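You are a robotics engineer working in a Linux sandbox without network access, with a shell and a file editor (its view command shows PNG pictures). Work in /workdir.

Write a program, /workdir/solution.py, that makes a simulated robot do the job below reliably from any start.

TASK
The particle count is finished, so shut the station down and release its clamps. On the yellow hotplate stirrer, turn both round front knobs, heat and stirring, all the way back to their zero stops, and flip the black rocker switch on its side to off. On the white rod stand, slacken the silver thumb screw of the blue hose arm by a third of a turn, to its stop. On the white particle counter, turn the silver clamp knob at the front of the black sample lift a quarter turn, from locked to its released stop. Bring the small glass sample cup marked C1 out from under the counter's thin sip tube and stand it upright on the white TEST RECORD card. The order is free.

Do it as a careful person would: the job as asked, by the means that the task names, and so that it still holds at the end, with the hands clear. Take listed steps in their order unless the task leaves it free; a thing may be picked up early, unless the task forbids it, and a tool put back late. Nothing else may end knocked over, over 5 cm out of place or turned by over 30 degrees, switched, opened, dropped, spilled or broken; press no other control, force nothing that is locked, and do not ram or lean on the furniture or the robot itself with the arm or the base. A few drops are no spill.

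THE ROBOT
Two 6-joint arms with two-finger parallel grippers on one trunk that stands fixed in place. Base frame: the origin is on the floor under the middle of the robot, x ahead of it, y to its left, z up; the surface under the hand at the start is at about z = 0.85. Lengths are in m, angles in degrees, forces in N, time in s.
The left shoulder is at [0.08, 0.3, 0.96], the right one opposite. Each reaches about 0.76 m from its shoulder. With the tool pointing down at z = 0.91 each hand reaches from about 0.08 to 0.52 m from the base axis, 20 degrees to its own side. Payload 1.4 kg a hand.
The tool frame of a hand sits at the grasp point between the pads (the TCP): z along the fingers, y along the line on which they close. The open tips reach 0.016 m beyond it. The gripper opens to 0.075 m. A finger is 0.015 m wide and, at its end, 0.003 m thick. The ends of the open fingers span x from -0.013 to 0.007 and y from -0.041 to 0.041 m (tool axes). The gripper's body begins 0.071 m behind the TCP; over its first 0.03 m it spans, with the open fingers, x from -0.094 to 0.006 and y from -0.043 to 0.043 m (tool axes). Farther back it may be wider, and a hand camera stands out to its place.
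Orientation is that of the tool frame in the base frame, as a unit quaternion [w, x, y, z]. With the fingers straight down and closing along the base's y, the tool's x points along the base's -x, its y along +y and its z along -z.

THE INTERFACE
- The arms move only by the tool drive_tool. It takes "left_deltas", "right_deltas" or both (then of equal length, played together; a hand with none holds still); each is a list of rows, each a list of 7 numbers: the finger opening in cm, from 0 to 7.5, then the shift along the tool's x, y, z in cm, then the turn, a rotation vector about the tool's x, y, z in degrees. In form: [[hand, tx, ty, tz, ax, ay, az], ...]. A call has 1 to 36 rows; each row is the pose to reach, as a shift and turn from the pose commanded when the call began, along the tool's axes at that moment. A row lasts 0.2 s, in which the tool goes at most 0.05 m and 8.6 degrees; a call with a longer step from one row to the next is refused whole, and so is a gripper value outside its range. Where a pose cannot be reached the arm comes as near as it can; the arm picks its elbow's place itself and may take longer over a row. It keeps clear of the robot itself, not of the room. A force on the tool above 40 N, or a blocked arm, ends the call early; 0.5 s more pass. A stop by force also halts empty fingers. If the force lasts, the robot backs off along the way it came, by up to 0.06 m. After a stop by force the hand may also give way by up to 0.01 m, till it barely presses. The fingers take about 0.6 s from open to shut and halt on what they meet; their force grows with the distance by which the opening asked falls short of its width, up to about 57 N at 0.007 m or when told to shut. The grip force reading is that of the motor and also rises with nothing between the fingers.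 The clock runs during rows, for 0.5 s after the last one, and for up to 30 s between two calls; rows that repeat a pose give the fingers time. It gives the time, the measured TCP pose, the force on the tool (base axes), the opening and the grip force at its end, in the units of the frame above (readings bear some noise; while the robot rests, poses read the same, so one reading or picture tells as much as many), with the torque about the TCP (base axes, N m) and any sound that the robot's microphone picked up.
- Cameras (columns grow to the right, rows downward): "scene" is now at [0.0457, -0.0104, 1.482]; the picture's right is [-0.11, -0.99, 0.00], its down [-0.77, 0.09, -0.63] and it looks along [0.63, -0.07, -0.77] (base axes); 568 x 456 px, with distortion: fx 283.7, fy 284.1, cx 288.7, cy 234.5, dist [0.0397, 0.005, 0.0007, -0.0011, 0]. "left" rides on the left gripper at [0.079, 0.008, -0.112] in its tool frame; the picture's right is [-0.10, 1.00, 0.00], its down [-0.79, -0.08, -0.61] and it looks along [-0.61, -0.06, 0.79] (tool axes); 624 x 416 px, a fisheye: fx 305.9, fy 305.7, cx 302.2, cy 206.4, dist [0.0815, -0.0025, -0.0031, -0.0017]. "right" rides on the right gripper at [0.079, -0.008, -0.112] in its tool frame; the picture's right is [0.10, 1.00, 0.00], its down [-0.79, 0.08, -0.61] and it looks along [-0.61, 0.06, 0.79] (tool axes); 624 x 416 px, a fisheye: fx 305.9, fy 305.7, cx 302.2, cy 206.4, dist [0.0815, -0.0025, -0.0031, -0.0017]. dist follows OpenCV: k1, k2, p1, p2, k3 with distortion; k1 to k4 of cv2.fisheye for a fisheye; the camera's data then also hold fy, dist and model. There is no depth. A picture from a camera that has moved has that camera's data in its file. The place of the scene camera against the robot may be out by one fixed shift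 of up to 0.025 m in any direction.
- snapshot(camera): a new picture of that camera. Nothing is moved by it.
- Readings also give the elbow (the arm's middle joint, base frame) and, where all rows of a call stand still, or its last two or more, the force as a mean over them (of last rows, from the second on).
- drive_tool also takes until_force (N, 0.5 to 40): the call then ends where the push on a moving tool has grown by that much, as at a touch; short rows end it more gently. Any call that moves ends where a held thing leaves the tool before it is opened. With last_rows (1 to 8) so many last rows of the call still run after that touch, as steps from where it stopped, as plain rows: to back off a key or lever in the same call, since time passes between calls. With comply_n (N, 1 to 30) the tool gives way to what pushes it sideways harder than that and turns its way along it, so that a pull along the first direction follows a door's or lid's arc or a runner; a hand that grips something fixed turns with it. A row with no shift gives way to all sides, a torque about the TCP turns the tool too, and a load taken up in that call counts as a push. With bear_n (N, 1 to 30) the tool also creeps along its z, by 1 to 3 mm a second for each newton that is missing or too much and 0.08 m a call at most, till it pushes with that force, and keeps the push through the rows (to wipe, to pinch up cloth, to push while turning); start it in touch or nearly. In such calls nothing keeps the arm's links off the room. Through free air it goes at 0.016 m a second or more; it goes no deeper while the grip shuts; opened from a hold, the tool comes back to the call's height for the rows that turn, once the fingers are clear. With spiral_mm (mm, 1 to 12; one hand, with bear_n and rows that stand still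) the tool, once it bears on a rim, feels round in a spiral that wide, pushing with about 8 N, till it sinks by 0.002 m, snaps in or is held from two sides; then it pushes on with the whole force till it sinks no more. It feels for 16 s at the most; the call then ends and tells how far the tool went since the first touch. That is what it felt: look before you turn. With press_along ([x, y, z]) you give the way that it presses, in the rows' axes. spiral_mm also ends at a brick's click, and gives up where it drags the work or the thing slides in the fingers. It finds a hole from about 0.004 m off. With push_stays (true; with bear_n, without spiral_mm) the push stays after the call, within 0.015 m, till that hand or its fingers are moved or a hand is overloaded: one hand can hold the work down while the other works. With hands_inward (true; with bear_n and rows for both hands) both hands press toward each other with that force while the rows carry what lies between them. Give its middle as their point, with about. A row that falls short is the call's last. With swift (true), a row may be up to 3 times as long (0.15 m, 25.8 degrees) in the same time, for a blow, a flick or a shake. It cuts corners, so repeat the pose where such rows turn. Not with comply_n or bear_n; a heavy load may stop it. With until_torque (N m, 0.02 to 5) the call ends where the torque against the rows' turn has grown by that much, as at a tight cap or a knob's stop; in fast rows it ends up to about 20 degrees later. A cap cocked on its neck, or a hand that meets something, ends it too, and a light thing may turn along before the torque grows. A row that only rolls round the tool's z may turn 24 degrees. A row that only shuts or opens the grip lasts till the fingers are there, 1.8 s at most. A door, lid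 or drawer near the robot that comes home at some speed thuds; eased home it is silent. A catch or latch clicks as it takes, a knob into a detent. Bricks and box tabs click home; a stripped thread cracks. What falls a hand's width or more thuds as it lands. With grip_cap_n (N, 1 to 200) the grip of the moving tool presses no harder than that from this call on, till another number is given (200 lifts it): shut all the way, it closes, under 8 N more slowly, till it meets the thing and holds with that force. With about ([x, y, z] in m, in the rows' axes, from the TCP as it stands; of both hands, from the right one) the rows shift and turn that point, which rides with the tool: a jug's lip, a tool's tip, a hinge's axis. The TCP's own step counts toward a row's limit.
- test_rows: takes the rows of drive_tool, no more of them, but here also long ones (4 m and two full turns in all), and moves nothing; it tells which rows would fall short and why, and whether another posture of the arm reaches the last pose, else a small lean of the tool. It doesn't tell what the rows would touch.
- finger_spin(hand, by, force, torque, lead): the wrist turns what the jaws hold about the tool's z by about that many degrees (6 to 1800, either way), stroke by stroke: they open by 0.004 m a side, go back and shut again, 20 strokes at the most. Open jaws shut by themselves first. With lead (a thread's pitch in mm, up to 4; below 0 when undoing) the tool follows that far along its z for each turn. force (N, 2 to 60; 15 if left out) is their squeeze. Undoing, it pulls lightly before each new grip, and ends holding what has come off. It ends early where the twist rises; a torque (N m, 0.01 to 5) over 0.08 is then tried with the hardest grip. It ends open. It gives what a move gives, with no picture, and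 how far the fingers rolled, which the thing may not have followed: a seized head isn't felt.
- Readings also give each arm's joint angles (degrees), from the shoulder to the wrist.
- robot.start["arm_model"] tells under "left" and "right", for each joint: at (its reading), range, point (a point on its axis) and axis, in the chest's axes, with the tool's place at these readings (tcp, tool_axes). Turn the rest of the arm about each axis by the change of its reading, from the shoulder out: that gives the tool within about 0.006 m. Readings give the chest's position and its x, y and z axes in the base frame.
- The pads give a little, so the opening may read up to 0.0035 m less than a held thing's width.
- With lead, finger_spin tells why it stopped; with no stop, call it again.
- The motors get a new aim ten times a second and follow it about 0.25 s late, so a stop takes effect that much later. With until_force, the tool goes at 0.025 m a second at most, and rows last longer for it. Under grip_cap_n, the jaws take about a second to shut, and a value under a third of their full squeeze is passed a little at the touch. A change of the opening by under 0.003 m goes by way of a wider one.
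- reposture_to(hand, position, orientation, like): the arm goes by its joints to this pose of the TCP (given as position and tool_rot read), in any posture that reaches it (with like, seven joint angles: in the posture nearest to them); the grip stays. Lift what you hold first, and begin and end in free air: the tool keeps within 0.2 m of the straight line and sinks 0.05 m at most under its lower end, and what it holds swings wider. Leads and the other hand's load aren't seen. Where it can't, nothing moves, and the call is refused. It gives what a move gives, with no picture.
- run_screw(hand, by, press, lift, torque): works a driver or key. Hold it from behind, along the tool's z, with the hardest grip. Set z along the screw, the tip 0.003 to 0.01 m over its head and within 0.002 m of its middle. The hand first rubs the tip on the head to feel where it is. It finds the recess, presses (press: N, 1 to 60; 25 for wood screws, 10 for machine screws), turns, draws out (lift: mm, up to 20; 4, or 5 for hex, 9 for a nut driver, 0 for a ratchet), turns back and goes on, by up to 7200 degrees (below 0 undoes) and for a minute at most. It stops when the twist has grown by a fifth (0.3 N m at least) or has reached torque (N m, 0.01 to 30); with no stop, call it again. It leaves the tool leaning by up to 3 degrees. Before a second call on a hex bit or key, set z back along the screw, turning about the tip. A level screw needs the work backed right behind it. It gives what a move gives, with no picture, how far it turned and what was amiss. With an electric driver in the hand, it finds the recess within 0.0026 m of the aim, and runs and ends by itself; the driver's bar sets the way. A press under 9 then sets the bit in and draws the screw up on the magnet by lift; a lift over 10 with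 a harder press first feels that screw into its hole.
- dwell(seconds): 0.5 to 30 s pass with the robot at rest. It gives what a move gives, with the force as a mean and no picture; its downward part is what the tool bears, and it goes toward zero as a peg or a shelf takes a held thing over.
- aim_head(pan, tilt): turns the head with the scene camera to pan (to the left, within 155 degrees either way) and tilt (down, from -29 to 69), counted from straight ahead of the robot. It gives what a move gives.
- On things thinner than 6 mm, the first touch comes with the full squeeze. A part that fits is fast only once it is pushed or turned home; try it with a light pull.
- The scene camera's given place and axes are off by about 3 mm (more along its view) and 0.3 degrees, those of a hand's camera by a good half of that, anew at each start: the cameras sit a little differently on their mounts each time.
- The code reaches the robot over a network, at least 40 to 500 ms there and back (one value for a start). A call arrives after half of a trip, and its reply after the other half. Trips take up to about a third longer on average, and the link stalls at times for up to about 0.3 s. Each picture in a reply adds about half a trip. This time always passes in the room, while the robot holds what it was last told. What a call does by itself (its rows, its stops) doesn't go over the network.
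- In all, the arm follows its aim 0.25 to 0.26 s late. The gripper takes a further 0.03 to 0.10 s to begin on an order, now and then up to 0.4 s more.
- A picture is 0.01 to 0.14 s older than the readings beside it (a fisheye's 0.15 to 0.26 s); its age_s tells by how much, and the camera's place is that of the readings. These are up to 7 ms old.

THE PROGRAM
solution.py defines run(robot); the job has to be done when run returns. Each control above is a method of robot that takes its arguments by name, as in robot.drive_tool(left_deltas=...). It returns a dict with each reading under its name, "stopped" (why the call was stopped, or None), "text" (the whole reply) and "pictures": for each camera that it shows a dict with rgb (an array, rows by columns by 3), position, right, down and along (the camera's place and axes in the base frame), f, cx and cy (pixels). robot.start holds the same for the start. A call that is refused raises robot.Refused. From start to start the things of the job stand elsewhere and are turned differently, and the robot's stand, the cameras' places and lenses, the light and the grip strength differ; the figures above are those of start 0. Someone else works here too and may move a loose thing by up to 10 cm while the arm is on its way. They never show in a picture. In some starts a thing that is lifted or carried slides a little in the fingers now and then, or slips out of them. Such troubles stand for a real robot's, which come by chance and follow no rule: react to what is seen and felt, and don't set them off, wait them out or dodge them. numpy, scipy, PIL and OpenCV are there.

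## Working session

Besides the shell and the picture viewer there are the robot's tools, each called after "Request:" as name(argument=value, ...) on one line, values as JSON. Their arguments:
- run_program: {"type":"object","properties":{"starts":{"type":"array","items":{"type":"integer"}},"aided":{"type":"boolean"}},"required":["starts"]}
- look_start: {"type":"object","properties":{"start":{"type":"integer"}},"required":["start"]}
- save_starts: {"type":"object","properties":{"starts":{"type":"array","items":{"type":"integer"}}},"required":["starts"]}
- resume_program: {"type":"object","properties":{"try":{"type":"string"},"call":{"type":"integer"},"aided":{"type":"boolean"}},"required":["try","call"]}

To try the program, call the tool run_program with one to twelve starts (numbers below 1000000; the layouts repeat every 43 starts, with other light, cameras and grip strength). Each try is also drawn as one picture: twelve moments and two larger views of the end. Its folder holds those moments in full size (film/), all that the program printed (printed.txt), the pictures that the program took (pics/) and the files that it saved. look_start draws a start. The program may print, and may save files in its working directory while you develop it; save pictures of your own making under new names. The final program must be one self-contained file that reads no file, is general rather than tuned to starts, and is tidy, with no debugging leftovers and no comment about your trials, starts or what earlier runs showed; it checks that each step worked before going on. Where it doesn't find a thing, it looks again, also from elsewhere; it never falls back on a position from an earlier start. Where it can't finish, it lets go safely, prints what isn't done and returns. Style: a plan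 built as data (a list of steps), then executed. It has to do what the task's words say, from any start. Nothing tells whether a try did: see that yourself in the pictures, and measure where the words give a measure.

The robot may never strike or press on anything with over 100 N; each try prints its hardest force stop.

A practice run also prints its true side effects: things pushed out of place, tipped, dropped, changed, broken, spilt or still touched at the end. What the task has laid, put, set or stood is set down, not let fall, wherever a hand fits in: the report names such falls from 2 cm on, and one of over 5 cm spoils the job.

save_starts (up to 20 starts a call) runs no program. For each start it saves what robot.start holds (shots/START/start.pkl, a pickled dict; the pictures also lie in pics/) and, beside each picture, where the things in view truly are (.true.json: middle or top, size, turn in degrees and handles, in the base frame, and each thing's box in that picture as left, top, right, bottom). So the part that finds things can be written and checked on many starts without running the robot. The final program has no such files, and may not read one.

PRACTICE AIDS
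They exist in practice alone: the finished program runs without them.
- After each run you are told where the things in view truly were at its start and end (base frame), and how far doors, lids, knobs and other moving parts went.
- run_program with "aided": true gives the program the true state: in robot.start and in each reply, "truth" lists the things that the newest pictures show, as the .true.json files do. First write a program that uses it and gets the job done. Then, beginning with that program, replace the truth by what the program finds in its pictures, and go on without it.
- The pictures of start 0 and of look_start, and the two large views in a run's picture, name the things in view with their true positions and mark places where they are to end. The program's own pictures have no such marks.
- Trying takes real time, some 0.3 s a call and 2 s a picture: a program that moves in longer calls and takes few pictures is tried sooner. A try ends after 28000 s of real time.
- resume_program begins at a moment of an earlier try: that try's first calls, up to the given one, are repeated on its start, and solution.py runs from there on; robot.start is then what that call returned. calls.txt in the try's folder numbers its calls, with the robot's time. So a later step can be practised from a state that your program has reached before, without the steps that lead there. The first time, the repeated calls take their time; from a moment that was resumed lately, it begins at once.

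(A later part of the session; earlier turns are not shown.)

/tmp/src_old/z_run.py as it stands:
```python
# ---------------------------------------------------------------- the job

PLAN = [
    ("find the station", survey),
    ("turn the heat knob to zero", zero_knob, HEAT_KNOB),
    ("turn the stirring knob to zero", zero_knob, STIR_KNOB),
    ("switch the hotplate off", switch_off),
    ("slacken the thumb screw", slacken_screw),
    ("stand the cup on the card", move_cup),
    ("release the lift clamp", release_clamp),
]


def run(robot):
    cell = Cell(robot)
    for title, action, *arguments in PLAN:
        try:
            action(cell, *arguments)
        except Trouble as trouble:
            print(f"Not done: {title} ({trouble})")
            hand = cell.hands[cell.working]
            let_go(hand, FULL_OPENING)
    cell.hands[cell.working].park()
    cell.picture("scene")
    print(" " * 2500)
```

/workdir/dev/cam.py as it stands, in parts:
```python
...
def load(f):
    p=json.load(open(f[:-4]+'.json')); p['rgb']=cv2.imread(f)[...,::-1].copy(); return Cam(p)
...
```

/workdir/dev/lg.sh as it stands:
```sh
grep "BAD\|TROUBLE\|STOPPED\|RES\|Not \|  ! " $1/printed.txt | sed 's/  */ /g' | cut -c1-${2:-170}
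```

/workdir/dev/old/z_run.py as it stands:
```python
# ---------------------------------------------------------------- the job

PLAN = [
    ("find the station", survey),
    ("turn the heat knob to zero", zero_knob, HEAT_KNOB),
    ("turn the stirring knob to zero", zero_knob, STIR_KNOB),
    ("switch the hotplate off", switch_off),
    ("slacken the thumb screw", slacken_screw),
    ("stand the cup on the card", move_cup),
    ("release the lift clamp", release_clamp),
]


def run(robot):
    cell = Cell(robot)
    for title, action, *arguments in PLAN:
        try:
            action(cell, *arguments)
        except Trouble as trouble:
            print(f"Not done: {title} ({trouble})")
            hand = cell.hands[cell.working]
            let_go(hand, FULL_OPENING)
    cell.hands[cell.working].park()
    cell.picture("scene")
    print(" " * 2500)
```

```bash
cd /workdir && cat src/g_cell.py src/z_run.py
```

```text
# ---------------------------------------------------------------- the robot and its looking

# How far outward the arms are parked, and how the head is turned from its first pan and tilt.
OVERVIEWS = [(25, 0, 0), (-30, 0, 0), (25, 25, -6), (25, -25, -6), (25, 0, -20), (-30, 55, -6), (-30, -55, -6)]
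CUP_SPREAD = standing(0.016, 0.1, height=0.0015)
CARD_SPREAD = standing(0.018, 1.5)


class Cell:
    """The robot, its latest readings, and what it believes about the things."""

    def __init__(self, robot):
        self.robot = robot
        self.reading = robot.start
        self.first_gaze = self.gaze = tuple(robot.start["head pan, tilt"])
        self.belief = Belief()
        self.hands = [Hand(self, side) for side in SIDES]
        self.working = None
        self.screw_turned = 0.0

    def call(self, control, **arguments):
        try:
            self.reading = getattr(self.robot, control)(**arguments)
        except self.robot.Refused as refusal:
            raise Trouble(f"{control} was refused: {refusal}") from refusal

    def pose(self, name):
        return self.belief.pose(name)

    def solids(self, without=None):
        """Everything known that an arm has to keep clear of."""
        solids = [BENCH, TRUNK]
        for name in self.belief.origin:
            pose = self.pose(name)
            solids += [solid.placed(pose) for solid in SOLIDS[name] if solid.name != without]
            if name == "stand":
                solids.append(STAND_FOOT.placed(on_bench(*pose[:2, 3], heading(pose))))
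        return solids

    def use(self, hand):
        """Let a hand work next; the other one is parked first."""
        for other in self.hands:
            if other is not hand:
                other.park()
        self.working = hand

    def picture(self, hand=None):
        """A picture from a hand's camera, or else from the head's."""
        camera = hand.side if hand else "scene"
        self.call("dwell", seconds=0.5)
        picture = Picture(camera, self.robot.snapshot(camera=camera)["pictures"][camera])
        if hand:
            picture.ride_on(hand.reported, hand.joints, hand.read("opening"))
        self.belief.take_in(picture)
        for other in self.hands:
            if other is not hand:
                centres, radii = other.arm.balls(other.joints, other.read("opening"))
                picture.hide_balls(centres[0], radii)
        return picture

    def overviews(self):
        """One head picture after another, with the arms and the head placed anew for each."""
        for outward, pan, tilt in OVERVIEWS:
            for hand in self.hands:
                hand.park(outward)
            gaze = self.first_gaze[0] + pan, self.first_gaze[1] + tilt
            if gaze != self.gaze:
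                self.call("aim_head", pan=gaze[0], tilt=gaze[1])
                self.belief.blur(self.belief.part["scene"], 0.3 * HEAD_SPREAD)
                self.gaze = gaze
            yield self.picture()

    def cup_spots(self, middle, reach):
        """Poses spread over the platform and the bench, at which to look for the cup."""
        counter = self.pose("counter")
        steps = 0.07 * np.arange(-(reach // 0.07), reach // 0.07 + 1)
        return np.array([counter @ shift(-0.007, y, PLATFORM_Z) for y in (0.06, 0.12)] + [
            on_bench(middle[0] + x, middle[1] + y, heading(counter)) @ shift(0, 0, CARD_THICKNESS / 2)
            for x, y in product(steps, steps)])

    def makes_out(self, picture, name):
        """Whether a picture shows a thing where it was, or not far off; the belief learns from it."""
        belief = self.belief
        if name == "card":
            x, y, yaw = grid(*[(-0.09, 0, 0.09)] * 2, np.arange(0, 360, 9))
            spots = self.pose(name) @ shift(np.c_[x, y, 0 * x]) @ turn(Z, yaw)
            return (belief.search(picture, name, [self.pose(name)], standing(0.008, 3))
                    or belief.search(picture, name, spots, CARD_SPREAD))
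        if name != "cup":
            return belief.observe(picture, name) or belief.observe(picture, name, doubt=1.0)
        middle = self.pose(name if name in belief.origin else "counter")[:3, 3]
        return belief.search(picture, name, self.cup_spots(middle, 0.15), CUP_SPREAD)

    def measure(self, hand, name):
        """Measure a thing with a hand's camera, from where the hand is."""
        picture = self.picture(hand)
        if not self.makes_out(picture, name):
            raise Trouble(f"the {name} is not to be seen from the {hand.side} hand")
        hand.has_seen.add(name)
        return picture

    def inspect(self, name, read=None, hands=None):
        """Measure a thing from one place after another, until that and `read(picture)` succeed."""
        views = [(cost + 10 * (hand is not self.working), hand, T) for hand in hands or self.hands
                 for cost, T in plan_views(self, hand, self.viewpoint(name), SIGHTS[name])]
        reason = "it is out of reach"
        for _, hand, T in sorted(views, key=lambda view: view[0])[:2 if name == "card" else 4]:
            try:
                self.use(hand)
                hand.grip = FULL_OPENING
                hand.go_to(T)
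                picture = self.measure(hand, name)
                return read(picture) if read else None
            except Trouble as trouble:
                reason = trouble
        raise Trouble(f"no good look at the {name}: {reason}")

    def viewpoint(self, name):
        """The frame from which a thing is looked at; the card has no front of its own."""
        pose = self.pose(name)
        return on_bench(*pose[:2, 3], heading(self.pose("counter"))) if name == "card" else pose

    def prepared(self, name, plan, *arguments):
        """A plan for one of the hands, made after that hand has had a look at the thing."""
        choice = plan(self, self.hands, *arguments)
        if name not in choice.hand.has_seen:
            self.inspect(name, hands=[choice.hand])
            choice = plan(self, [choice.hand], *arguments)
        self.use(choice.hand)
        return choice


# ---------------------------------------------------------------- the job

@dataclass
class Step:
    """One part of the job. The rest is given up if a vital one fails."""
    title: str
    action: callable
    arguments: tuple = ()
    vital: bool = False


PLAN = [
    Step("find the devices", survey, vital=True),
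    Step("turn the heat knob to zero", zero_knob, (HEAT_KNOB,)),
    Step("turn the stirring knob to zero", zero_knob, (STIR_KNOB,)),
    Step("switch the hotplate off", switch_off),
    Step("slacken the thumb screw", slacken_screw),
    Step("stand the cup on the card", move_cup),
    Step("release the lift clamp", release_clamp),
    Step("see that the cup still stands on the card", move_cup),
    Step("clear the hands", clear_hands),
]
TRIES = 3


def attempt(cell, step):
    """Carry out a step, trying again after trouble; tells whether it is done."""
    for _ in range(TRIES):
        try:
            step.action(cell, *step.arguments)
            return True
        except (Trouble, np.linalg.LinAlgError) as trouble:
            reason = trouble
    print(f"Not done: {step.title} ({reason})")
    return False


def run(robot):
    cell = Cell(robot)
    for index, step in enumerate(PLAN):
        if not attempt(cell, step) and step.vital:
            print("Not begun: " + "; ".join(later.title for later in PLAN[index + 1:]))
            return
```

```bash
cd /workdir && cat src/h_steps.py
```

```text
# ---------------------------------------------------------------- finding the devices

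def survey(cell):
    """Get the arms out of the way and find the three devices with the head camera."""
    belief = cell.belief
    for hand in cell.hands:
        rise = BENCH_Z + 0.115 - hand.pose[2, 3]
        if rise > 0:
            hand.glide(shift(0, 0, rise) @ hand.aim, step=0.025)
    for picture in cell.overviews():
        for name in [name for name in LANDMARKS if name not in belief.origin]:
            if any(belief.search(picture, name, guesses, standing(0.012, 4))
                   for guesses in landmark_guesses(picture, name)):
                belief.blur(belief.part[name], standing(0.007, 1.2))
        missing = [name for name in LANDMARKS if name not in belief.origin]
        if not missing:
            return
    raise Trouble(f"not found: {', '.join(missing)}")


def reach(cell, hand, name, offset, opening):
    """Bring the open hand to `offset` on a thing, which is measured twice more on the way in."""
    planned = cell.pose(name) @ offset

    def measured():
        cell.measure(hand, name)
        target = cell.pose(name) @ offset
        if np.linalg.norm(target[:3, 3] - planned[:3, 3]) > 0.012:
            raise Trouble(f"the {name} is not where it was")
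        return target

    hand.grip = opening
    hand.go_to(drawn_back(planned, FAR))
    hand.settle(drawn_back(measured(), NEAR), tolerance=0.004)
    target = measured()
    hand.settle(drawn_back(target, 0.7 * NEAR), tolerance=0.002)
    hand.settle(target, step=0.008)


# ---------------------------------------------------------------- turning dials

MOST_STROKES = 6
OVERTURN, LONGEST_STROKE = 15.0, 150.0
STOP_LAG = 1.3


def turn_dial(cell, dial, wanted, sink=0.0):
    """Grip a dial and turn it anticlockwise, then lower it if it is to sink.

    Returns how far the fingers turned and whether they felt a stop.
    """
    stroke = cell.prepared(dial.device, plan_stroke, dial, np.clip(wanted, 25, LONGEST_STROKE), sink)
    hand, opening = stroke.hand, dial.width + 2 * FINGER_GAP
    reach(cell, hand, dial.device, dial.frame @ stroke.grasp, opening)
    axis = cell.pose(dial.device) @ dial.frame
    held = inverse(hand.pose) @ axis
    try:
        hand.squeeze(dial.squeeze)
        if not hand.holds(dial.width):
            raise Trouble(f"the fingers missed the {dial.name}")
        start = hand.pose
        angles = np.minimum(np.arange(5, stroke.degrees + 10, 5), stroke.degrees)
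        poses = axis @ turn(Z, -angles) @ inverse(axis) @ hand.aim
        hand.move(hand.arm.joints(poses))
        turned = -rotvec(hand.pose @ inverse(start)) @ axis[:3, 2]
        if sink:
            hand.lower_until_it_rests(axis[2, 3] - sink + hand.pose[2, 3] - (hand.pose @ held)[2, 3])
        return turned, stroke.degrees - turned > STOP_LAG
    finally:
        if sink:
            cell.belief.lower(dial.device, axis[2, 3] - (hand.pose @ held)[2, 3], sink / 3)
        hand.let_go(opening)


def zero_knob(cell, dial):
    def pointer(picture):
        return pointer_angle(picture, cell.pose("hotplate"), dial)

    left = cell.inspect("hotplate", pointer)
    for _ in range(MOST_STROKES):
        turned, at_stop = turn_dial(cell, dial, left + OVERTURN)
        driven_home = at_stop or turned > left + OVERTURN / 2
        left = cell.inspect("hotplate", pointer)
        if driven_home and left < 5:
            return
    raise Trouble(f"it still stands at {left:.0f} degrees")


def slacken_screw(cell):
    """Turn the thumb screw to its stop. The hose arm is loose then, and is let down gently."""
    for _ in range(MOST_STROKES):
        still_up = cell.pose("stand")[2, 3] > BENCH_Z - HOSE_ARM_DROP / 2
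        turned, at_stop = turn_dial(cell, THUMB_SCREW, THUMB_SCREW.travel + OVERTURN - cell.screw_turned,
                                    sink=HOSE_ARM_DROP * still_up)
        cell.screw_turned += turned
        cell.inspect("stand")
        if cell.screw_turned > THUMB_SCREW.travel + (-8 if at_stop else 2 * OVERTURN):
            return
    raise Trouble("its stop is not reached")


def release_clamp(cell):
    belief, travel = cell.belief, CLAMP_KNOB.travel

    def lobes(picture):
        angle = star_angle(picture, cell.pose("counter"), belief.star_turned)
        return angle - 72 * (angle > travel + 8)

    for _ in range(MOST_STROKES):
        turned, at_stop = turn_dial(cell, CLAMP_KNOB, travel + OVERTURN - belief.star_turned)
        driven_home = at_stop or belief.star_turned + turned > travel + OVERTURN / 2
        belief.star_turned = min(belief.star_turned + turned, travel)
        belief.star_turned = cell.inspect("counter", lobes)
        if driven_home and belief.star_turned > travel - 4:
            return
    raise Trouble(f"it stands at {belief.star_turned:.0f} degrees")


# ---------------------------------------------------------------- the switch

def press_switch(cell, depth):
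    """Press the rear half of the rocker with the shut fingertips; tells whether they stayed on it."""
    press = cell.prepared("hotplate", plan_press)
    hand = press.hand

    def beside(gap, standoff=0.0):
        hotplate = cell.pose("hotplate")
        return swing(hand.arm, hotplate, gap) @ hotplate @ shift(standoff * SWITCH_STANDOFF) @ press.touch

    hand.grip = 0.0
    hand.go_to(beside(0, standoff=1))
    cell.belief.observe(cell.picture(hand), "hotplate")
    hand.settle(beside(PRESS_GAP, standoff=0.4), tolerance=0.004)
    hand.settle(beside(PRESS_GAP), step=0.008)
    hand.relax()
    ready = hand.aim
    with suppress(Trouble):
        hand.move(joint_line(hand.target, hand.arm.joints(
            swing(hand.arm, cell.pose("hotplate"), -PRESS_GAP - depth) @ ready), 0.3))
    along, _, up = (hand.pose - beside(0))[:3, 3] @ cell.pose("hotplate")[:3, :3]
    hand.move(joint_line(hand.target, hand.arm.joints(ready), 0.6))
    hand.glide(beside(0, standoff=1))
    return abs(up) < 0.005 and abs(along) < 0.006


def switch_off(cell):
    for extra in (0, 0.003, 0.006):
        on_rocker = press_switch(cell, PRESS_DEPTH + extra)
        lit = cell.inspect("hotplate", lambda picture: displays_lit(picture, cell.pose("hotplate")))
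        if on_rocker and not lit:
            return
    if lit:
        raise Trouble("the displays are still lit")


# ---------------------------------------------------------------- the cup

CUP_SQUEEZE = 14
MOST_HAULS = 6
# Places in front of the devices, in the counter's frame, about which the card is looked for.
CARD_SPOTS = [(-0.14, 0.28), (-0.14, 0.14), (-0.14, 0.42), (-0.14, 0.0), (-0.1, 0.56)]


def find_card(cell):
    """Measure the card where it was last, or else look for it along the bench."""
    if "card" in cell.belief.origin:
        with suppress(Trouble):
            return cell.inspect("card")
    for x, y in CARD_SPOTS:
        cell.belief.put("card", cell.pose("counter") @ shift(x, y, 0), CARD_SPREAD)
        with suppress(Trouble):
            return cell.inspect("card")
    del cell.belief.origin["card"]
    raise Trouble("the card is not found")


def find_cup(cell):
    """Measure the cup where it was last, on the lift's platform, or wherever the head sees it."""
    def cup_nearby(picture):
        if not cell.makes_out(picture, "cup"):
            raise Trouble("the cup is not in view")

    if "cup" in cell.belief.origin:
        with suppress(Trouble):
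            return cell.inspect("cup")
    with suppress(Trouble):
        return cell.inspect("counter", cup_nearby)
    for picture in cell.overviews():
        spots = cell.cup_spots(carry(cell.pose("counter"), (-0.1, 0.2, 0)), 0.3)
        if cell.belief.search(picture, "cup", spots, CUP_SPREAD):
            with suppress(Trouble):
                return cell.inspect("cup")
    raise Trouble("the cup is not found")


def carry_cup(cell, hand, grasp, goal):
    """Carry the held cup until it hangs just over `goal`; returns its pose when set down there."""
    _, way = plan_way(cell, hand, hand.pose @ inverse(grasp), grasp, goal)
    if not way:
        raise Trouble("there is no clear way for the cup")
    for pose in way[:-1]:
        hand.settle(pose @ grasp, step=0.012, tolerance=0.002)
        if not hand.holds(2 * CUP_RADIUS):
            raise Trouble("the cup has left the fingers")
    return way[-1]


def haul_cup(cell, haul):
    """Grip the cup, carry it low to its goal and set it down by feel."""
    hand = haul.hand
    reach(cell, hand, "cup", haul.grasp, haul.opening)
    grasp = inverse(cell.pose("cup")) @ hand.pose
    try:
        hand.squeeze(CUP_SQUEEZE)
        if not hand.holds(2 * CUP_RADIUS):
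            raise Trouble("the fingers missed the cup")
        carry_cup(cell, hand, grasp, haul.goal)
        if haul.to_card and cell.makes_out(cell.picture(hand), "card"):
            if np.linalg.norm(card_middle(cell) - haul.goal) > 0.003:
                carry_cup(cell, hand, grasp, card_middle(cell))
    finally:
        with suppress(Trouble):
            if hand.holds(2 * CUP_RADIUS):
                hand.lower_until_it_rests(haul.goal[2] + hand.pose[2, 3] - (hand.pose @ inverse(grasp))[2, 3])
        cup = hand.pose @ inverse(grasp)
        level = PLATFORM_Z if on_platform(cell, cup) else 0
        cell.belief.put("cup", on_bench(*cup[:2, 3], heading(cell.pose("counter"))) @ shift(0, 0, level),
                        CUP_SPREAD)
        hand.let_go(haul.opening)


def cup_is_on_card(cell):
    cup = cell.pose("cup")
    offset = carry(inverse(cell.pose("card")), cup[:3, 3])[:2]
    return (np.abs(offset) < CARD_HALF - CUP_RADIUS + 0.002).all()


def move_cup(cell):
    reason = "it is not on the card"
    for hauls in range(MOST_HAULS + 1):
        find_cup(cell)
        find_card(cell)
        if cup_is_on_card(cell):
            return
        if hauls < MOST_HAULS:
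            try:
                haul_cup(cell, cell.prepared("counter", plan_haul))
            except Trouble as trouble:
                reason = trouble
    raise Trouble(reason)


def clear_hands(cell):
    for hand in cell.hands:
        hand.grip = FULL_OPENING
        hand.park()
```

```bash
cd /workdir && cat src/a_geom.py src/b_arm.py; cat dev/sm.py; cat dev/spy.py; ls runs | tail -12
```

```text
"""Shut down the particle-count station.

The head camera finds the three devices. Each thing is then measured with a
hand camera, by fitting a model of its edges, just before the hand works on it.
Every step checks its own result.
"""
from contextlib import suppress
from dataclasses import dataclass
from functools import cached_property
from itertools import product

import cv2
import numpy as np
from scipy.ndimage import map_coordinates
from scipy.spatial.transform import Rotation

# ---------------------------------------------------------------- geometry

X, Y, Z = np.eye(3)
SIDES = ("left", "right")
BENCH_Z = 0.85


class Trouble(Exception):
    """A step cannot go on as planned."""


def unit(v):
    v = np.asarray(v, float)
    return v / (np.linalg.norm(v, axis=-1, keepdims=True) + 1e-12)


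def shift(*offset):
    """Transform for a shift, given as x, y, z or as one vector (or many)."""
    offset = np.asarray(offset if len(offset) == 3 else offset[0], float)
    T = np.tile(np.eye(4), offset.shape[:-1] + (1, 1))
    T[..., :3, 3] = offset
    return T


def turn(axis, degrees=1.0):
    """Transform(s) for a turn about an axis; turn(v) takes v as a rotation vector."""
    vector = np.asarray(degrees, float)[..., None] * np.asarray(axis, float)
    T = shift(np.zeros_like(vector))
    matrix = Rotation.from_rotvec(vector.reshape(-1, 3), degrees=True).as_matrix()
    T[..., :3, :3] = matrix.reshape(vector.shape + (3,))
    return T


def inverse(T):
    return np.linalg.inv(T)


def rotvec(T):
    """Rotation vector of a transform, in degrees."""
    return Rotation.from_matrix(T[..., :3, :3]).as_rotvec(degrees=True)


def carry(T, points):
    """Points, given in frame T, in the frame that T is given in."""
    return np.asarray(points, float) @ np.swapaxes(T[..., :3, :3], -1, -2) + (
        T[..., None, :3, 3] if T.ndim > 2 else T[:3, 3])


def heading(T):
    return np.degrees(np.arctan2(T[1, 0], T[0, 0]))


def on_bench(x, y, yaw=0.0):
    return shift(x, y, BENCH_Z) @ turn(Z, yaw)


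def aim(pitch, yaw=0.0, roll=0.0):
    """Tool orientation: fingers ahead, pitched down, yawed left, then rolled."""
    return turn(Z, yaw) @ turn(Y, 90 + np.asarray(pitch, float)) @ turn(Z, roll)


def drawn_back(T, distance):
    return T @ shift(0, 0, -distance)


def between(A, B, step, angle=5.5):
    """Poses along the straight way from A (left out) to B."""
    vector = rotvec(inverse(A) @ B)
    offset = B[:3, 3] - A[:3, 3]
    count = int(max(np.linalg.norm(offset) / step, np.linalg.norm(vector) / angle)) + 1
    parts = np.arange(1, count + 1) / count
    return shift(parts[:, None] * offset) @ A @ turn(vector, parts)


def wrap(degrees, period=360.0):
    return (degrees + period / 2) % period - period / 2


def grid(*axes):
    """All combinations of the given values, one flat array for each axis."""
    return [a.ravel() for a in np.meshgrid(*axes, indexing="ij")]


# ---------------------------------------------------------------- arm model

UPPER_ARM, FOREARM, WRIST_LINK, FOREARM_BEND = 0.264, 0.2522, 0.074, 13.76
WRIST_TO_TCP = np.array([0.044, 0.0, 0.1657])
ARM_BASE = {"left": np.array([0.06, 0.3, 0.96]), "right": np.array([0.06, -0.3, 0.96])}
SHOULDER_OFFSET = 0.02
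JOINT_LOW = np.array([-120.0, -60.0, 20.0, -85.0, -84.0, -115.0])
JOINT_HIGH = np.array([120.0, 110.0, 168.0, 85.0, 84.0, 115.0])
FULL_OPENING = 0.075
TIP_Z = 0.015
AMPLE_GAP = 0.07
# Sections of a finger in the tool frame: z, least x, greatest x, thickness.
FINGER = [(0.014, -0.007, 0.007, 0.0036), (0.007, -0.012, 0.007, 0.0045),
          (0.0, -0.017, 0.007, 0.0056), (-0.008, -0.023, 0.008, 0.007),
          (-0.017, -0.029, 0.009, 0.009), (-0.028, -0.038, 0.01, 0.0125),
          (-0.042, -0.052, 0.012, 0.017), (-0.057, -0.09, 0.016, 0.021)]


class Arm:
    """The geometry of one arm.

    `errors` tells how the real arm differs from what its motors report: shift and
    tilt of its base, an offset for each joint, and shift and tilt of the hand.
    """

    def __init__(self, side, errors=np.zeros(18)):
        self.base = shift(ARM_BASE[side] + errors[:3]) @ turn(errors[3:6])
        self.offsets = np.array(errors[6:12])
        self.tip = shift(WRIST_TO_TCP + errors[12:15]) @ turn(errors[15:])

    def frames(self, q):
        """Frames of the upper arm's end, the forearm, the wrist and the tool for joint angles q."""
        q = np.asarray(q, float) + self.offsets
        shoulder = self.base @ turn(Z, q[..., 0]) @ shift(SHOULDER_OFFSET, 0, 0)
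        elbow = shoulder @ turn(Y, q[..., 1]) @ shift(0, 0, UPPER_ARM)
        forearm = elbow @ turn(Y, q[..., 2] - FOREARM_BEND)
        wrist = forearm @ shift(0, 0, FOREARM) @ turn(Y, q[..., 3] + FOREARM_BEND) @ shift(0, 0, WRIST_LINK)
        return elbow, forearm, wrist, wrist @ turn(X, q[..., 4]) @ turn(Z, q[..., 5]) @ self.tip

    def tool(self, q):
        return self.frames(q)[-1]

    def joints(self, T):
        """Elbow-up joint angles for tool poses; a pose out of reach gets a straight elbow."""
        T = inverse(self.base) @ np.asarray(T) @ inverse(self.tip)
        wrist = T[..., :3, 3]
        yaw = np.degrees(np.arctan2(wrist[..., 1], wrist[..., 0]))
        local = turn(Z, -yaw) @ T
        sway = np.degrees(np.arcsin(np.clip(-local[..., 1, 2], -1, 1)))
        pitch = wrap(np.degrees(np.arctan2(local[..., 0, 2], local[..., 2, 2])) - 120) + 120
        roll = np.degrees(np.arctan2(local[..., 1, 0], local[..., 1, 1]))
        out = (np.hypot(wrist[..., 0], wrist[..., 1]) - SHOULDER_OFFSET
               - WRIST_LINK * np.sin(np.radians(pitch)))
        up = wrist[..., 2] - WRIST_LINK * np.cos(np.radians(pitch))
        cosine = (out ** 2 + up ** 2 - UPPER_ARM ** 2 - FOREARM ** 2) / (2 * UPPER_ARM * FOREARM)
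        bend = np.arccos(np.clip(cosine, -1, 1))
        shoulder = np.degrees(np.arctan2(out, up) - np.arctan2(
            FOREARM * np.sin(bend), UPPER_ARM + FOREARM * np.cos(bend)))
        elbow = np.degrees(bend) + FOREARM_BEND
        return np.stack([yaw, shoulder, elbow, pitch - shoulder - elbow, sway, roll], -1) - self.offsets

    def balls(self, q, opening):
        """Centres (postures, balls, 3) and radii of the balls that cover the whole arm."""
        elbow, forearm, wrist, tool = self.frames(np.reshape(q, (-1, 6)))
        hand = hand_balls(opening)
        centres = [carry(tool, hand[:, :3]), carry(wrist, [(-0.055, 0, 0), (-0.04, 0, -0.055)]),
                   carry(forearm, [(-0.05 * np.sin(np.pi * min(t * 1.6, 1 - t / 2)), 0, t * FOREARM)
                                   for t in np.linspace(0, 1, 6)]),
                   carry(elbow, [(0, 0, -t * UPPER_ARM) for t in (0.25, 0.5, 0.75)])]
        return np.concatenate(centres, 1), np.r_[hand[:, 3], 0.047, 0.05, np.full(9, 0.055)]

    def clearance(self, q, opening, solids):
        """For each posture, the gap between the arm and the nearest solid, up to AMPLE_GAP."""
        centres, radii = self.balls(q, opening)
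        middles = (centres.max(0) + centres.min(0)) / 2
        spreads = np.linalg.norm(centres - middles, axis=-1).max(0) + radii
        gaps = np.full(len(centres), AMPLE_GAP)
        for solid in solids:
            near = solid.distance(middles) - spreads < AMPLE_GAP
            if near.any():
                gaps = np.minimum(gaps, (solid.distance(centres[:, near]) - radii[near]).min(-1))
        return gaps


def joint_room(q):
    """Degrees to the nearest joint limit; below zero where the pose is out of range."""
    return np.minimum(q - JOINT_LOW, JOINT_HIGH - q).min(-1)


def hand_balls(opening):
    """Balls (x, y, z, radius) that fill the hand, in the tool frame."""
    balls = [(x, sign * (opening / 2 + thickness / 2), z, thickness / 2)
             for z, back, front, thickness in FINGER for sign in (-1, 1)
             for x in np.linspace(back + thickness / 2, front - thickness / 2, 3)]
    balls += [(x, y, -0.08, 0.015) for x in (-0.081, -0.044, -0.007) for y in (-0.03, 0, 0.03)]
    balls += [(-0.044, 0, z, 0.036) for z in (-0.11, -0.14, -0.17)]
    balls += [(-0.082, 0, -0.11, 0.018), (0.01, 0, -0.12, 0.012), (0.045, 0, -0.12, 0.012),
              (0.087, 0, -0.122, 0.021)]
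    return np.array(balls)


@dataclass
class Solid:
    """A box about the origin of its frame, widened in x and y by a radius."""
    name: str
    frame: np.ndarray
    half: np.ndarray
    radius: float = 0.0

    def placed(self, T):
        return Solid(self.name, T @ self.frame, self.half, self.radius)

    def distance(self, points):
        d = np.abs((points - self.frame[:3, 3]) @ self.frame[:3, :3]) - self.half
        flat = (np.hypot(np.maximum(d[..., 0], 0), np.maximum(d[..., 1], 0))
                + np.minimum(np.maximum(d[..., 0], d[..., 1]), 0) - self.radius)
        return (np.hypot(np.maximum(flat, 0), np.maximum(d[..., 2], 0))
                + np.minimum(np.maximum(flat, d[..., 2]), 0))


def box(name, xs, ys, zs, radius=0.0, frame=np.eye(4)):
    low, high = np.array([xs, ys, zs], float).T
    return Solid(name, frame @ shift((low + high) / 2), (high - low) / 2, radius)


def post(name, x, y, zs, radius, frame=np.eye(4)):
    return box(name, (x, x), (y, y), zs, radius, frame)


# compact summary of runs
import pickle,sys,re,numpy as np
for run in sys.argv[1:]:
    L=pickle.load(open(run+'/log.pkl','rb')); txt=open(run+'/printed.txt').read().split('\n'); H=[]
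    for e in L:
        if e['kind']!='fit':
            for t in e['out'].get('truth') or []:
                if 'switch' in t['name'] and (not H or abs(H[-1][1]-t['now'])>0.6): H.append((e['n'],t['now']))
    print('==',run,'switch',H)
    out=[]
    for l in txt:
        l=re.sub(' +',' ',l.strip())
        if re.search('TROUBLE|STOPPED|Not |^! |Traceback|Error',l): out.append('\n   '+l[:150]+'\n  ')
        elif 'BAD' in l: p=l.split(); out.append('[%s %s BAD %s]'%(p[0],p[3],p[5]))
        elif 'RES' in l and 'plan_stroke' not in l and 'plan_press' not in l:
            p=l.split(); a=re.sub(r'(\d\.\d)\d{3,}',r'\1',' '.join(p[3:-1]))
            if p[2]=='plan_haul': a=a[0]+(' card' if 'True' in a else ' detour')
            out.append('%s:%s %s;'%(p[0],{'pointer_angle':'ptr','turn_dial':'','press_switch':'press','displays_lit':'lit','cup_is_on_card':'on','star_angle':'star','plan_haul':'haul'}[p[2]],a.replace('True','T').replace('False','F').replace(' knob','')))
    print('  ',' '.join(out))
    lag=[(np.abs(np.array(m.group(2).split(),float)).max(),int(m.group(1))) for l in txt if 'settle>glide' in l for m in [re.search(r'^ *(\d+) .*lag \[([^\]]*)\]',l)]]
    tr=[int(m.group(1)) for l in txt for m in [re.search(r'trimmed x(\d+)',l)] if m]
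    print('   worst settle lags',[(float(a),b) for a,b in sorted(lag)[::-1][:3]],'trims',sorted(tr)[::-1][:4])


# ---- development logging
import pickle, traceback, time
LOG = []
TRUTH = {}
def _where(n=4):
    return '>'.join(x.name for x in traceback.extract_stack()[:-2] if x.filename == __file__ and x.name not in ('run', 'attempt', 'move', 'follow', 'call', 'g', '<genexpr>', '<lambda>', '_obs', '_follow', '_say', 'command', '_where'))[-60:]
class Spy:
    def __init__(s, r): s.r = r; s.start = r.start; s.Refused = r.Refused; s.n = 0; s.last = r.start
    def __getattr__(s, k):
        f = getattr(s.r, k)
        def g(**kw):
            out = f(**kw); s.n += 1
            for t in out.get('truth') or []: TRUTH[t['name']] = t
            e = dict(kind=k, n=s.n, kw=kw, out={a: b for a, b in out.items() if a != 'pictures'}, where=_where())
            if k == 'snapshot': e['reading'] = s.last
            else: s.last = e['out']
            if out.get('stopped'): print('STOPPED', s.n, out['stopped'])
            for l in out.get('text', '').split('\n'):
                if 'sound' in l or 'heard' in l or 'short' in l: print('  !', s.n, l)
            LOG.append(e); return out
        return g
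def _say(self, point=None):
    print('%3d %6.1f %s %-40s lag %s rot %s el %.0f op %.1f F %s z %.4f' % (self.cell.robot.n, self.cell.reading['time'], self.side[0], _where()[-40:], np.round(1000 * (self.lag if point is None else self.pose[:3, 3] - point), 1), np.round(rotvec(inverse(self.aim) @ self.pose), 1), self.joints[2], 1000 * self.read('opening'), self.read('wrist_force'), self.pose[2, 3]))
_m0, _t0 = Hand.move, Hand.trim
def _follow(self, postures, **kw):
    _m0(self, postures, **kw); _say(self)
def _obs(self, point, tolerance):
    n = self.cell.robot.n
    try: _t0(self, point, tolerance)
    finally:
        if self.cell.robot.n > n: print('    trimmed x%d' % (self.cell.robot.n - n), np.round(1000 * (self.pose[:3, 3] - point), 1))
Hand.move, Hand.trim = _follow, _obs
_fe0 = fit_edges
def fit_edges(picture, edges, pivot, guesses, covariance):
    t = time.process_time(); f = _fe0(picture, edges, pivot, guesses, covariance)
    name = [n for n, m in MODELS.items() if m.pivot == pivot][0]; m = MODELS[name]
    ok = f.share > (m.near_share if picture.fisheye else m.far_share) and f.support > LEAST_SUPPORT
    print('%3d   FIT %s %s %s %.2f %3.0f m2 %.1f step %s n %d %.1fs' % (SPY.n, picture.camera, name, 'ok' if ok else 'BAD', f.share, f.support, f.step @ inverse(covariance) @ f.step, np.round(f.step * [1000, 1000, 1000, 1, 1, 1], 1), len(np.reshape(guesses, (-1, 4, 4))), time.process_time() - t))
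    LOG.append(dict(kind='fit', n=SPY.n, name=name, ok=ok, frame=picture.frame, pose=moved(f.guess, pivot, f.step), share=f.share, support=f.support, covariance=covariance, guesses=guesses, star=CELL.belief.star_turned, camera=picture.camera))
    return f
def _wrap(name):
    f0 = globals()[name]
    def g(*a, **k):
        t = time.process_time(); r = f0(*a, **k)
        if isinstance(r, Stroke): d = '%s %.0f lean %.0f' % (r.hand.side, r.degrees, np.degrees(np.arccos(r.grasp[2, 2])))
        elif isinstance(r, Press): d = '%s %s' % (r.hand.side, np.round(r.touch[:3, 2], 2))
        elif isinstance(r, Haul): d = '%s %s op %.3f card %s cup in C %s' % (r.hand.side, np.round(r.grasp[:3, 2], 2), r.opening, r.to_card, np.round(carry(inverse(CELL.pose('counter')), CELL.pose('cup')[:3, 3]), 3))
        elif name == 'turn_dial': d = '%s %.1f %s' % (a[1].name, r[0], r[1])
        elif name == 'cup_is_on_card': d = '%s %s' % (r, np.round(1000 * carry(inverse(CELL.pose('card')), CELL.pose('cup')[:3, 3]), 1))
        else: d = r
        print('%3d   RES %s %s %.1fs' % (SPY.n, name, d, time.process_time() - t)); return r
    globals()[name] = g
for _n in ('pointer_angle', 'displays_lit', 'star_angle', 'turn_dial', 'plan_stroke', 'plan_press', 'press_switch', 'plan_haul', 'cup_is_on_card'): _wrap(_n)
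def _ti(self, *a):
    Exception.__init__(self, *a); print('%3d   TROUBLE %s @ %s' % (SPY.n, a[0], _where()))
Trouble.__init__ = _ti
_ci = Cell.__init__
def _cell(self, robot):
    global CELL
    CELL = self; _ci(self, robot)
Cell.__init__ = _cell
_run = run
def run(robot):
    global SPY
    SPY = Spy(robot); LOG.clear()
    try:
        _run(SPY); CELL.picture()
        for side in SIDES: print('ARM', side, np.round(CELL.belief.mean[CELL.belief.part[side]][:12] * np.r_[[1000] * 3, [1] * 9], 1))
    finally: pickle.dump(LOG, open('log.pkl', 'wb')); print(' ' * 2500)
014_start96
015_start96
016_start96
017_start96
018_start107
018_start120
018_start130
018_start134
019_start107
019_start130
019_start134
019_start72
```

```bash
cd /workdir && python dev/sm.py runs/019_start107 runs/019_start130 runs/019_start134 runs/019_start72; sh dev/lg.sh runs/019_start107 | sed -n 45,66p
```

```text
== runs/019_start107 switch [(15, 13.0), (57, -7.0)]
   
   9 TROUBLE the pointer of the heat knob cannot be made out @ zero_knob>inspect>pointer>pointer_angle
   12:ptr 120.5; 25: heat 134.6 F; 28:ptr -1.1; 31:ptr 134.5; 47: stirring 148.3 F; 50:ptr 1.3; [53 hotplate BAD 0.26] 59:press T; 62:lit F; 81: thumb screw 19.4 F; 124: thumb screw 29.7 F; 140: thumb screw 84.6 T; [150 card BAD 0.09] 150:on F [ -63.6 -201.5 24.1]; 150:haul r card; 189:on T [-3.6 3.9 1. ]; 202: clamp 85.6 F; 205:star 86.3; 218: clamp 24.3 F; 221:star 89.8; 227:on T [-2.6 5.4 1.3];
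   worst settle lags [(6.1, 38), (4.7, 40), (3.2, 161)] trims [2, 2, 2, 2]
== runs/019_start130 switch [(12, 13.0), (51, -8.3)]
   [6 counter BAD 0.16] 9:ptr 119.8; 22: heat 132.8 T; 25:ptr -2.3; 28:ptr 132.7; 41: stirring 146.0 T; 44:ptr 0.8; [47 hotplate BAD 0.35] 53:press T; 56:lit F; 97: thumb screw 133.0 T; [106 card BAD 0.07] 106:on F [ 178.6 -102. 24.5]; 106:haul r card; 142:on T [-1.5 1.5 0.8]; 157: clamp 104.7 F; 160:star 89.9; 166:on T [-1.3 3.3 1.1];
   worst settle lags [(3.9, 117), (3.6, 146), (3.1, 149)] trims [2, 1, 1]
== runs/019_start134 switch [(12, 13.0), (53, -7.6), (54, -13.0)]
   9:ptr 122.2; 22: heat 135.7 T; 25:ptr -1.9; 28:ptr 133.6; 43: stirring 147.3 T; 46:ptr 1.7; [49 hotplate BAD 0.11] 55:press T; 58:lit F; 97: thumb screw 132.1 T; [107 card BAD 0.11] 107:on F [-81.1 124.1 24.9]; 107:haul r card; 142:on T [2.4 0.2 0.4]; 155: clamp 85.2 F; 158:star 87.6; 173: clamp 23.6 T; 176:star 90.4; 182:on T [ 2.1 -2.2 0.7];
   worst settle lags [(5.3, 32), (3.9, 118), (3.8, 65)] trims [2, 1, 1, 1]
== runs/019_start72 switch [(12, 13.0), (52, -13.0)]
   9:ptr 120.4; 23: heat 133.3 T; 26:ptr -1.2; 29:ptr 132.4; 42: stirring 146.5 F; 45:ptr 1.3; [48 hotplate BAD 0.03] 54:press T; 57:lit F; 95: thumb screw 132.6 T; [104 card BAD 0.10] 104:on F [-240.1 -201.7 23.2]; 104:haul l detour; 127:on F [-204.4 -163.5 22.5]; 127:haul l card; 163:on T [-2. 0.1 1.3]; 180: clamp 84.9 F; 183:star 85.5; 196: clamp 23.3 T; 199:star 90.3; 206:on T [-1.7 -0.3 1.2];
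   worst settle lags [(3.3, 171), (3.0, 140), (2.6, 17)] trims [2, 1, 1, 1]
```

```bash
cd /workdir && cat dev/lg.sh; grep -nE '^ *(5[0-9]|6[0-2]) ' runs/019_start107/printed.txt | cut -c1-200; cat > dev/sw.py <<'EOF'
import pickle,sys,numpy as np
np.set_printoptions(precision=4,suppress=True,linewidth=200)
for run in sys.argv[1:]:
    L=pickle.load(open(run+'/log.pkl','rb'))
    print('==',run)
    for e in L:
        if e['kind']!='fit' and 'press_switch' in e['where']:
            sw=[t for t in e['out'].get('truth') or [] if 'switch' in t['name']]
            o=e['out']
            print(e['n'],e['kind'],e['where'][-30:],[ (t['now']) for t in sw], o.get('right_position'),o.get('right_wrist_force'),o.get('right_joint angles'), o.get('left_position'),o.get('left_wrist_force'),o.get('left_joint angles'))
    for e in L:
        if e['kind']!='fit':
            sw=[t for t in e['out'].get('truth') or [] if 'switch' in t['name']]
            if sw: print(sw[0]); break
EOF
python dev/sw.py runs/019_start107 | cut -c1-330; ls runs/019_start107
```

```text
grep "BAD\|TROUBLE\|STOPPED\|RES\|Not \|  ! " $1/printed.txt | sed 's/  */ /g' | cut -c1-${2:-170}
50: 50   FIT left hotplate ok 0.63 123 m2 0.8 step [-0.1  1.2  0.7  0.  -0.   0.3] n 1 0.9s
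51: 50   RES pointer_angle 1.3951486947725016 0.0s
52: 50   RES plan_press left [ 0.86 -0.45 -0.26] 0.0s
53: 51  111.8 l switch_off>press_switch>go_to>travel     lag [-0.4  1.7 -6.5] rot [-0.7  0.  -0.2] el 76 op 0.0 F [2.2, 1.0, 1.2] z 0.9246
54: 53   FIT left hotplate BAD 0.26  18 m2 0.0 step [-0.3  0.4 -0.3  0.1 -0.  -0. ] n 1 1.7s
55: 54  116.5 l switch_off>press_switch>settle>glide     lag [-0.1 -2.9  2.7] rot [0.3 0.3 0.2] el 63 op 0.0 F [-8.0, -0.7, 1.7] z 0.9188
56: 55  118.2 l switch_off>press_switch>settle>glide     lag [-0.9  0.9 -1.2] rot [ 0.3 -0.   0. ] el 52 op 0.0 F [-10.8, -1.5, 2.3] z 0.9049
57: 57  122.5 l switch_off>press_switch                  lag [ 2.5  9.3 -0. ] rot [ 0.2 -1.6 -0. ] el 51 op 0.0 F [4.0, 2.2, 0.2] z 0.9066
58: 58  124.4 l switch_off>press_switch                  lag [1.1 0.2 0.5] rot [-0.  -0.4  0.2] el 51 op 0.0 F [-1.8, -1.3, 0.4] z 0.9071
59: 59  126.3 l switch_off>press_switch>glide            lag [ 0.8 -1.1 -2.9] rot [-0.4 -0.2 -0.1] el 76 op 0.0 F [6.7, 0.2, -0.9] z 0.9282
60: 59   RES press_switch True 2.0s
61: 60  132.5 l switch_off>inspect>go_to>travel          lag [-0.6 -1.8 -0.8] rot [ 0.2 -0.5 -0.1] el 45 op 75.1 F [-6.2, 2.9, -2.7] z 0.9928
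62: 62   FIT left hotplate ok 0.64 124 m2 1.0 step [-0.7 -1.5 -0.  -0.1  0.1 -0.2] n 1 1.4s
63: 62   RES displays_lit False 0.0s
64: 62   RES plan_stroke right 65 lean 30 1.0s
== runs/019_start107
51 drive_tool _off>press_switch>go_to>travel [] [0.2488, -0.3881, 1.0497] [0.5, -0.2, 0.7] [-24.7, -48.7, 0.0, 128.4, 50.1, 90.6, 0.6] [0.7096, 0.3165, 0.9356] [2.2, 1.0, 1.2] [-13.2, 55.8, 0.0, 76.3, -25.1, 54.5, 90.5]
52 dwell witch_off>press_switch>picture [] [0.2488, -0.3881, 1.0497] [1.3, 0.3, 0.6] [-24.7, -48.7, 0.0, 128.4, 50.1, 90.6, 0.6] [0.7095, 0.3165, 0.9353] [0.6, -0.3, 1.8] [-13.2, 55.8, 0.0, 76.3, -25.1, 54.5, 90.5]
53 snapshot witch_off>press_switch>picture [13.0] None None None None None None
54 drive_tool _off>press_switch>settle>glide [13.0] [0.2488, -0.3881, 1.0497] [0.4, 0.1, 1.5] [-24.7, -48.7, 0.0, 128.4, 50.1, 90.6, 0.6] [0.7443, 0.3025, 0.9309] [-8.0, -0.7, 1.7] [-10.9, 63.5, 0.0, 63.6, -22.2, 57.4, 92.0]
55 drive_tool _off>press_switch>settle>glide [13.0] [0.2488, -0.3881, 1.0497] [0.3, 0.8, 0.0] [-24.7, -48.7, 0.0, 128.4, 50.1, 90.6, 0.6] [0.7666, 0.2918, 0.9173] [-10.8, -1.5, 2.3] [-9.4, 70.7, 0.0, 52.2, -18.3, 59.2, 92.7]
56 drive_tool switch_off>press_switch>relax [13.0] [0.2489, -0.3881, 1.0497] [0.4, 0.1, 1.0] [-24.7, -48.7, 0.0, 128.4, 50.1, 90.6, 0.6] [0.7671, 0.2928, 0.919] [-5.3, -0.7, 0.3] [-9.4, 70.6, 0.0, 51.6, -17.2, 59.2, 92.7]
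57 drive_tool switch_off>press_switch [-7.0] [0.2489, -0.3881, 1.0497] [-0.1, 0.8, -1.1] [-24.7, -48.7, 0.0, 128.4, 50.1, 90.6, 0.6] [0.7686, 0.2723, 0.9191] [4.0, 2.2, 0.2] [-7.5, 70.6, 0.0, 51.6, -17.3, 60.3, 92.8]
58 drive_tool switch_off>press_switch [-7.6] [0.2489, -0.3881, 1.0497] [0.0, 0.2, 0.4] [-24.7, -48.7, 0.0, 128.4, 50.1, 90.6, 0.6] [0.7682, 0.293, 0.9195] [-1.8, -1.3, 0.4] [-9.3, 70.6, 0.0, 51.5, -17.1, 59.7, 92.6]
59 drive_tool switch_off>press_switch>glide [-7.6] [0.2489, -0.3881, 1.0497] [1.4, 0.1, 0.9] [-24.7, -48.7, 0.0, 128.4, 50.1, 90.6, 0.6] [0.7111, 0.3132, 0.9398] [6.7, 0.2, -0.9] [-12.8, 55.4, 0.0, 76.3, -25.3, 55.1, 90.7]
{'name': 'stirrer power switch', 'centre': [0.775, 0.261, 0.902], 'handles': [[0.774, 0.264, 0.902]], 'moves': 'turns', 'axis': [0.0, 0.0, 1.0], 'pivot': [0.775, 0.259, 0.902], 'now': 13.0, 'shut_open': [-13.0, 13.0]}
calls.txt
film
film.png
log.pkl
pics
printed.txt
solution.py
```

```bash
cd /workdir && cat dev/mk.sh; for f in dev/x1.py dev/x2.py dev/x3.py; do echo "--- $f"; cat $f; done; sed -n 54,60p runs/019_start107/calls.txt | cut -c1-200; cat dev/lp.py
```

```text
cd /workdir; cat src/*.py > solution.py; python -m pyflakes solution.py 2>/dev/null; [ "$1" = clean ] || cat dev/spy.py >> solution.py; python -c "import solution"; rm -rf __pycache__; wc -l solution.py
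--- dev/x1.py

import pickle
def eased(hand, postures, first=0.12, gain=1.6):
    """rows end slowly"""
    q = np.array([hand.target, *postures])
    s = np.r_[0, np.cumsum(np.abs(np.diff(q, axis=0))[:, :4].max(1))]
    marks, st = [s[-1]], first
    idx = len(s) - 1
    while True:
        k = np.searchsorted(s, marks[-1]) ; local = s[k] - s[max(k-1,0)]
        if st >= local and local > 0: break
        if marks[-1] - st <= 0: break
        marks.append(marks[-1] - st); st *= gain
    marks = np.r_[s[1:][s[1:] < marks[-1] - 0.3*st], marks[::-1]]
    return np.transpose([np.interp(marks, s, a) for a in q.T])
def run(robot):
    cell = Cell(robot); hand = cell.hands[0]; A = hand.arm
    rng = np.random.default_rng(1); R = []
    hand.move(joint_line(hand.target, np.array([30, 0, 100, 30, 0, 0.]), 3)[1:])
    for i in range(12):
        while True:
            el = rng.uniform(24, 45); pitch = rng.uniform(15, 45)
            q = np.array([rng.uniform(25, 40), rng.uniform(45, 70), el, 0, rng.uniform(-40, 40), rng.uniform(-60, 60)]); q[3] = 90 + pitch - q[1] - q[2]
            if 0.93 < A.tool(q)[2, 3] < 1.05: break
        T = A.tool(q)
        for variant in (0, 1, 2):
            hand.target = hand.joints
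            hand.move(joint_line(hand.target, A.joints(drawn_back(T, 0.08)), 3)[1:]); hand.target = hand.joints
            out = []
            for back, step in ((0.03, 0.015), (0.021, 0.015), (0, 0.008)):
                P = drawn_back(T, back)
                ps = A.joints([*between(hand.aim, P, step), P])
                if variant == 1: ps = eased(hand, ps)
                if variant == 2: ps = eased(hand, ps, 0.05, 1.3)
                hand.move(ps); e = hand.joints - hand.target
                out.append('%2d %s q %s' % (len(ps), np.round(1000 * hand.lag, 1), np.round(e[1:4], 2)))
                R.append((i, variant, back, q, hand.lag, e))
                hand.target = hand.joints
            print(i, variant, 'el %.0f' % el, ' | '.join(out))
    pickle.dump(R, open('log.pkl', 'wb')); print(' ' * 2500)
--- dev/x2.py

import pickle
def plain(hand, delta):
    """shift the command by a base-frame offset, with no lead"""
    R = hand.reported[:3, :3]
    row = [100 * hand.grip, *(100 * delta @ R), 0, 0, 0]
    hand.cell.call("drive_tool", left_deltas=[row])
def run(robot):
    cell = Cell(robot); hand = cell.hands[0]; A = hand.arm
    rng = np.random.default_rng(2); R = []
    hand.move(joint_line(hand.target, np.array([30, 0, 100, 30, 0, 0.]), 3)[1:])
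    for i in range(10):
        while True:
            el = rng.uniform(33, 48); pitch = rng.uniform(15, 45)
            q = np.array([rng.uniform(25, 40), rng.uniform(45, 70), el, 0, rng.uniform(-40, 40), rng.uniform(-60, 60)]); q[3] = 90 + pitch - q[1] - q[2]
            if 0.93 < A.tool(q)[2, 3] < 1.05: break
        T = A.tool(q)
        for variant in 'ABCD':
            hand.target = hand.joints
            hand.move(joint_line(hand.target, A.joints(drawn_back(T, 0.08)), 3)[1:]); hand.target = hand.joints
            for back, step in ((0.03, 0.015), (0, 0.008)):
                hand.target = hand.joints
                hand.glide(drawn_back(T, back), step)
            miss = lambda: hand.pose[:3, 3] - T[:3, 3]
            E = [miss()]; bias = np.zeros(3)
            for k in range(5):
                if variant == 'A': hand.target = hand.joints; hand.glide(T)
                if variant == 'B': plain(hand, -0.7 * miss())
                if variant == 'C':
                    bias -= miss() * (0.8, 0.5, 0.4, 0.3, 0.3)[k]; P = shift(bias) @ T
                    hand.move(A.joints([drawn_back(P, 0.008), drawn_back(P, 0.016), drawn_back(P, 0.016), drawn_back(P, 0.01), drawn_back(P, 0.005), P]))
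                if variant == 'D':
                    m = miss(); r = unit(A.frames(hand.joints)[2][:3, 3] - ARM_BASE['left'])
                    plain(hand, -(m - r * (m @ r)))
                E.append(miss())
            E = 1000 * np.array(E); R.append((i, variant, q, E))
            print(i, variant, 'el %.0f' % el, 'z', np.round(E[:, 2], 1), 'xy', np.round(np.hypot(*E.T[:2]), 1))
    pickle.dump(R, open('log.pkl', 'wb')); print(' ' * 2500)
--- dev/x3.py

import pickle
def run(robot):
    cell = Cell(robot); hand = cell.hands[0]; A = hand.arm
    rng = np.random.default_rng(3); R = []; E = []
    c0 = hand.command
    def c(*a, **k):
        c0(*a, **k); E.append(hand.pose[:3, 3] - goal[:3, 3])
    goal = np.eye(4); hand.command = c
    hand.move(joint_line(hand.target, np.array([30, 0, 100, 30, 0, 0.]), 3)[1:])
    for i, el in enumerate(np.r_[np.linspace(30, 50, 21), np.linspace(55, 110, 12)]):
        while True:
            pitch = rng.uniform(10, 55)
            q = np.array([rng.uniform(25, 40), rng.uniform(10, 70), el, 0, rng.uniform(-40, 40), rng.uniform(-60, 60)]); q[3] = 90 + pitch - q[1] - q[2]
            if 0.93 < A.tool(q)[2, 3] < 1.05: break
        T = A.tool(q)
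        hand.target = hand.joints
        hand.move(joint_line(hand.target, A.joints(drawn_back(T, 0.08)), 3)[1:]); hand.target = hand.joints
        out = []
        for back, step, tol in ((0.03, 0.015, 0.004), (0.021, 0.015, 0.002), (0, 0.008, 0.0012)):
            E.clear(); goal = drawn_back(T, back)
            try: hand.settle(goal, step, tol)
            except Trouble as t: print(t)
            out.append('%s xy %.1f' % (np.round(1000 * np.array(E)[:, 2], 1), 1000 * np.hypot(*E[-1][:2])))
        print('el %.0f' % el, ' | '.join(out))
    print(' ' * 2500)
54 116.5 s drive_tool
55 118.2 s drive_tool
56 119.8 s drive_tool
57 122.5 s drive_tool
58 124.4 s drive_tool
59 126.3 s drive_tool
60 132.5 s drive_tool
from v import *
def shots(run):
    """pictures of a run of the new program, with believed camera frame and fitted pose"""
    L=pickle.load(open(run+'/log.pkl','rb')); out={}; T={}
    files=sorted(f for f in glob.glob(run+'/pics/*.png') if not os.path.basename(f).startswith('000'))
    k=0
    for e in L:
        if e['kind']=='fit': out[e['n']].fits.append(e); continue
        for t in e['out'].get('truth') or []: T[t['name']]=t
        if e['kind']=='snapshot':
            cam=e['kw']['camera']
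            while not files[k].endswith(cam+'.png'): k+=1
            f=files[k]; k+=1
            P=Picture(cam,data(f))
            if cam!='scene':
                h=H(e['reading'],cam); P.ride_on(h.pose,Arm(cam).joints(h.pose),h.opening)
            P.fits=[]; P.truth=dict(T); P.file=f; P.n=e['n']; out[e['n']]=P
    return out
def show(P,i=-1,half=None,size=None,k=1,dots=True,point=None):
    f=P.fits[i]; P.frame=f['frame']; m=MODELS[f['name']]; P.pivot=point or m.pivot
    E=m.near if P.fisheye else m.far
    return draw(P,E if dots else None,f['pose'],k=k,box=half,size=size,label='%d %s %.2f'%(P.n,f['name'],f['share']),mask=False)
```

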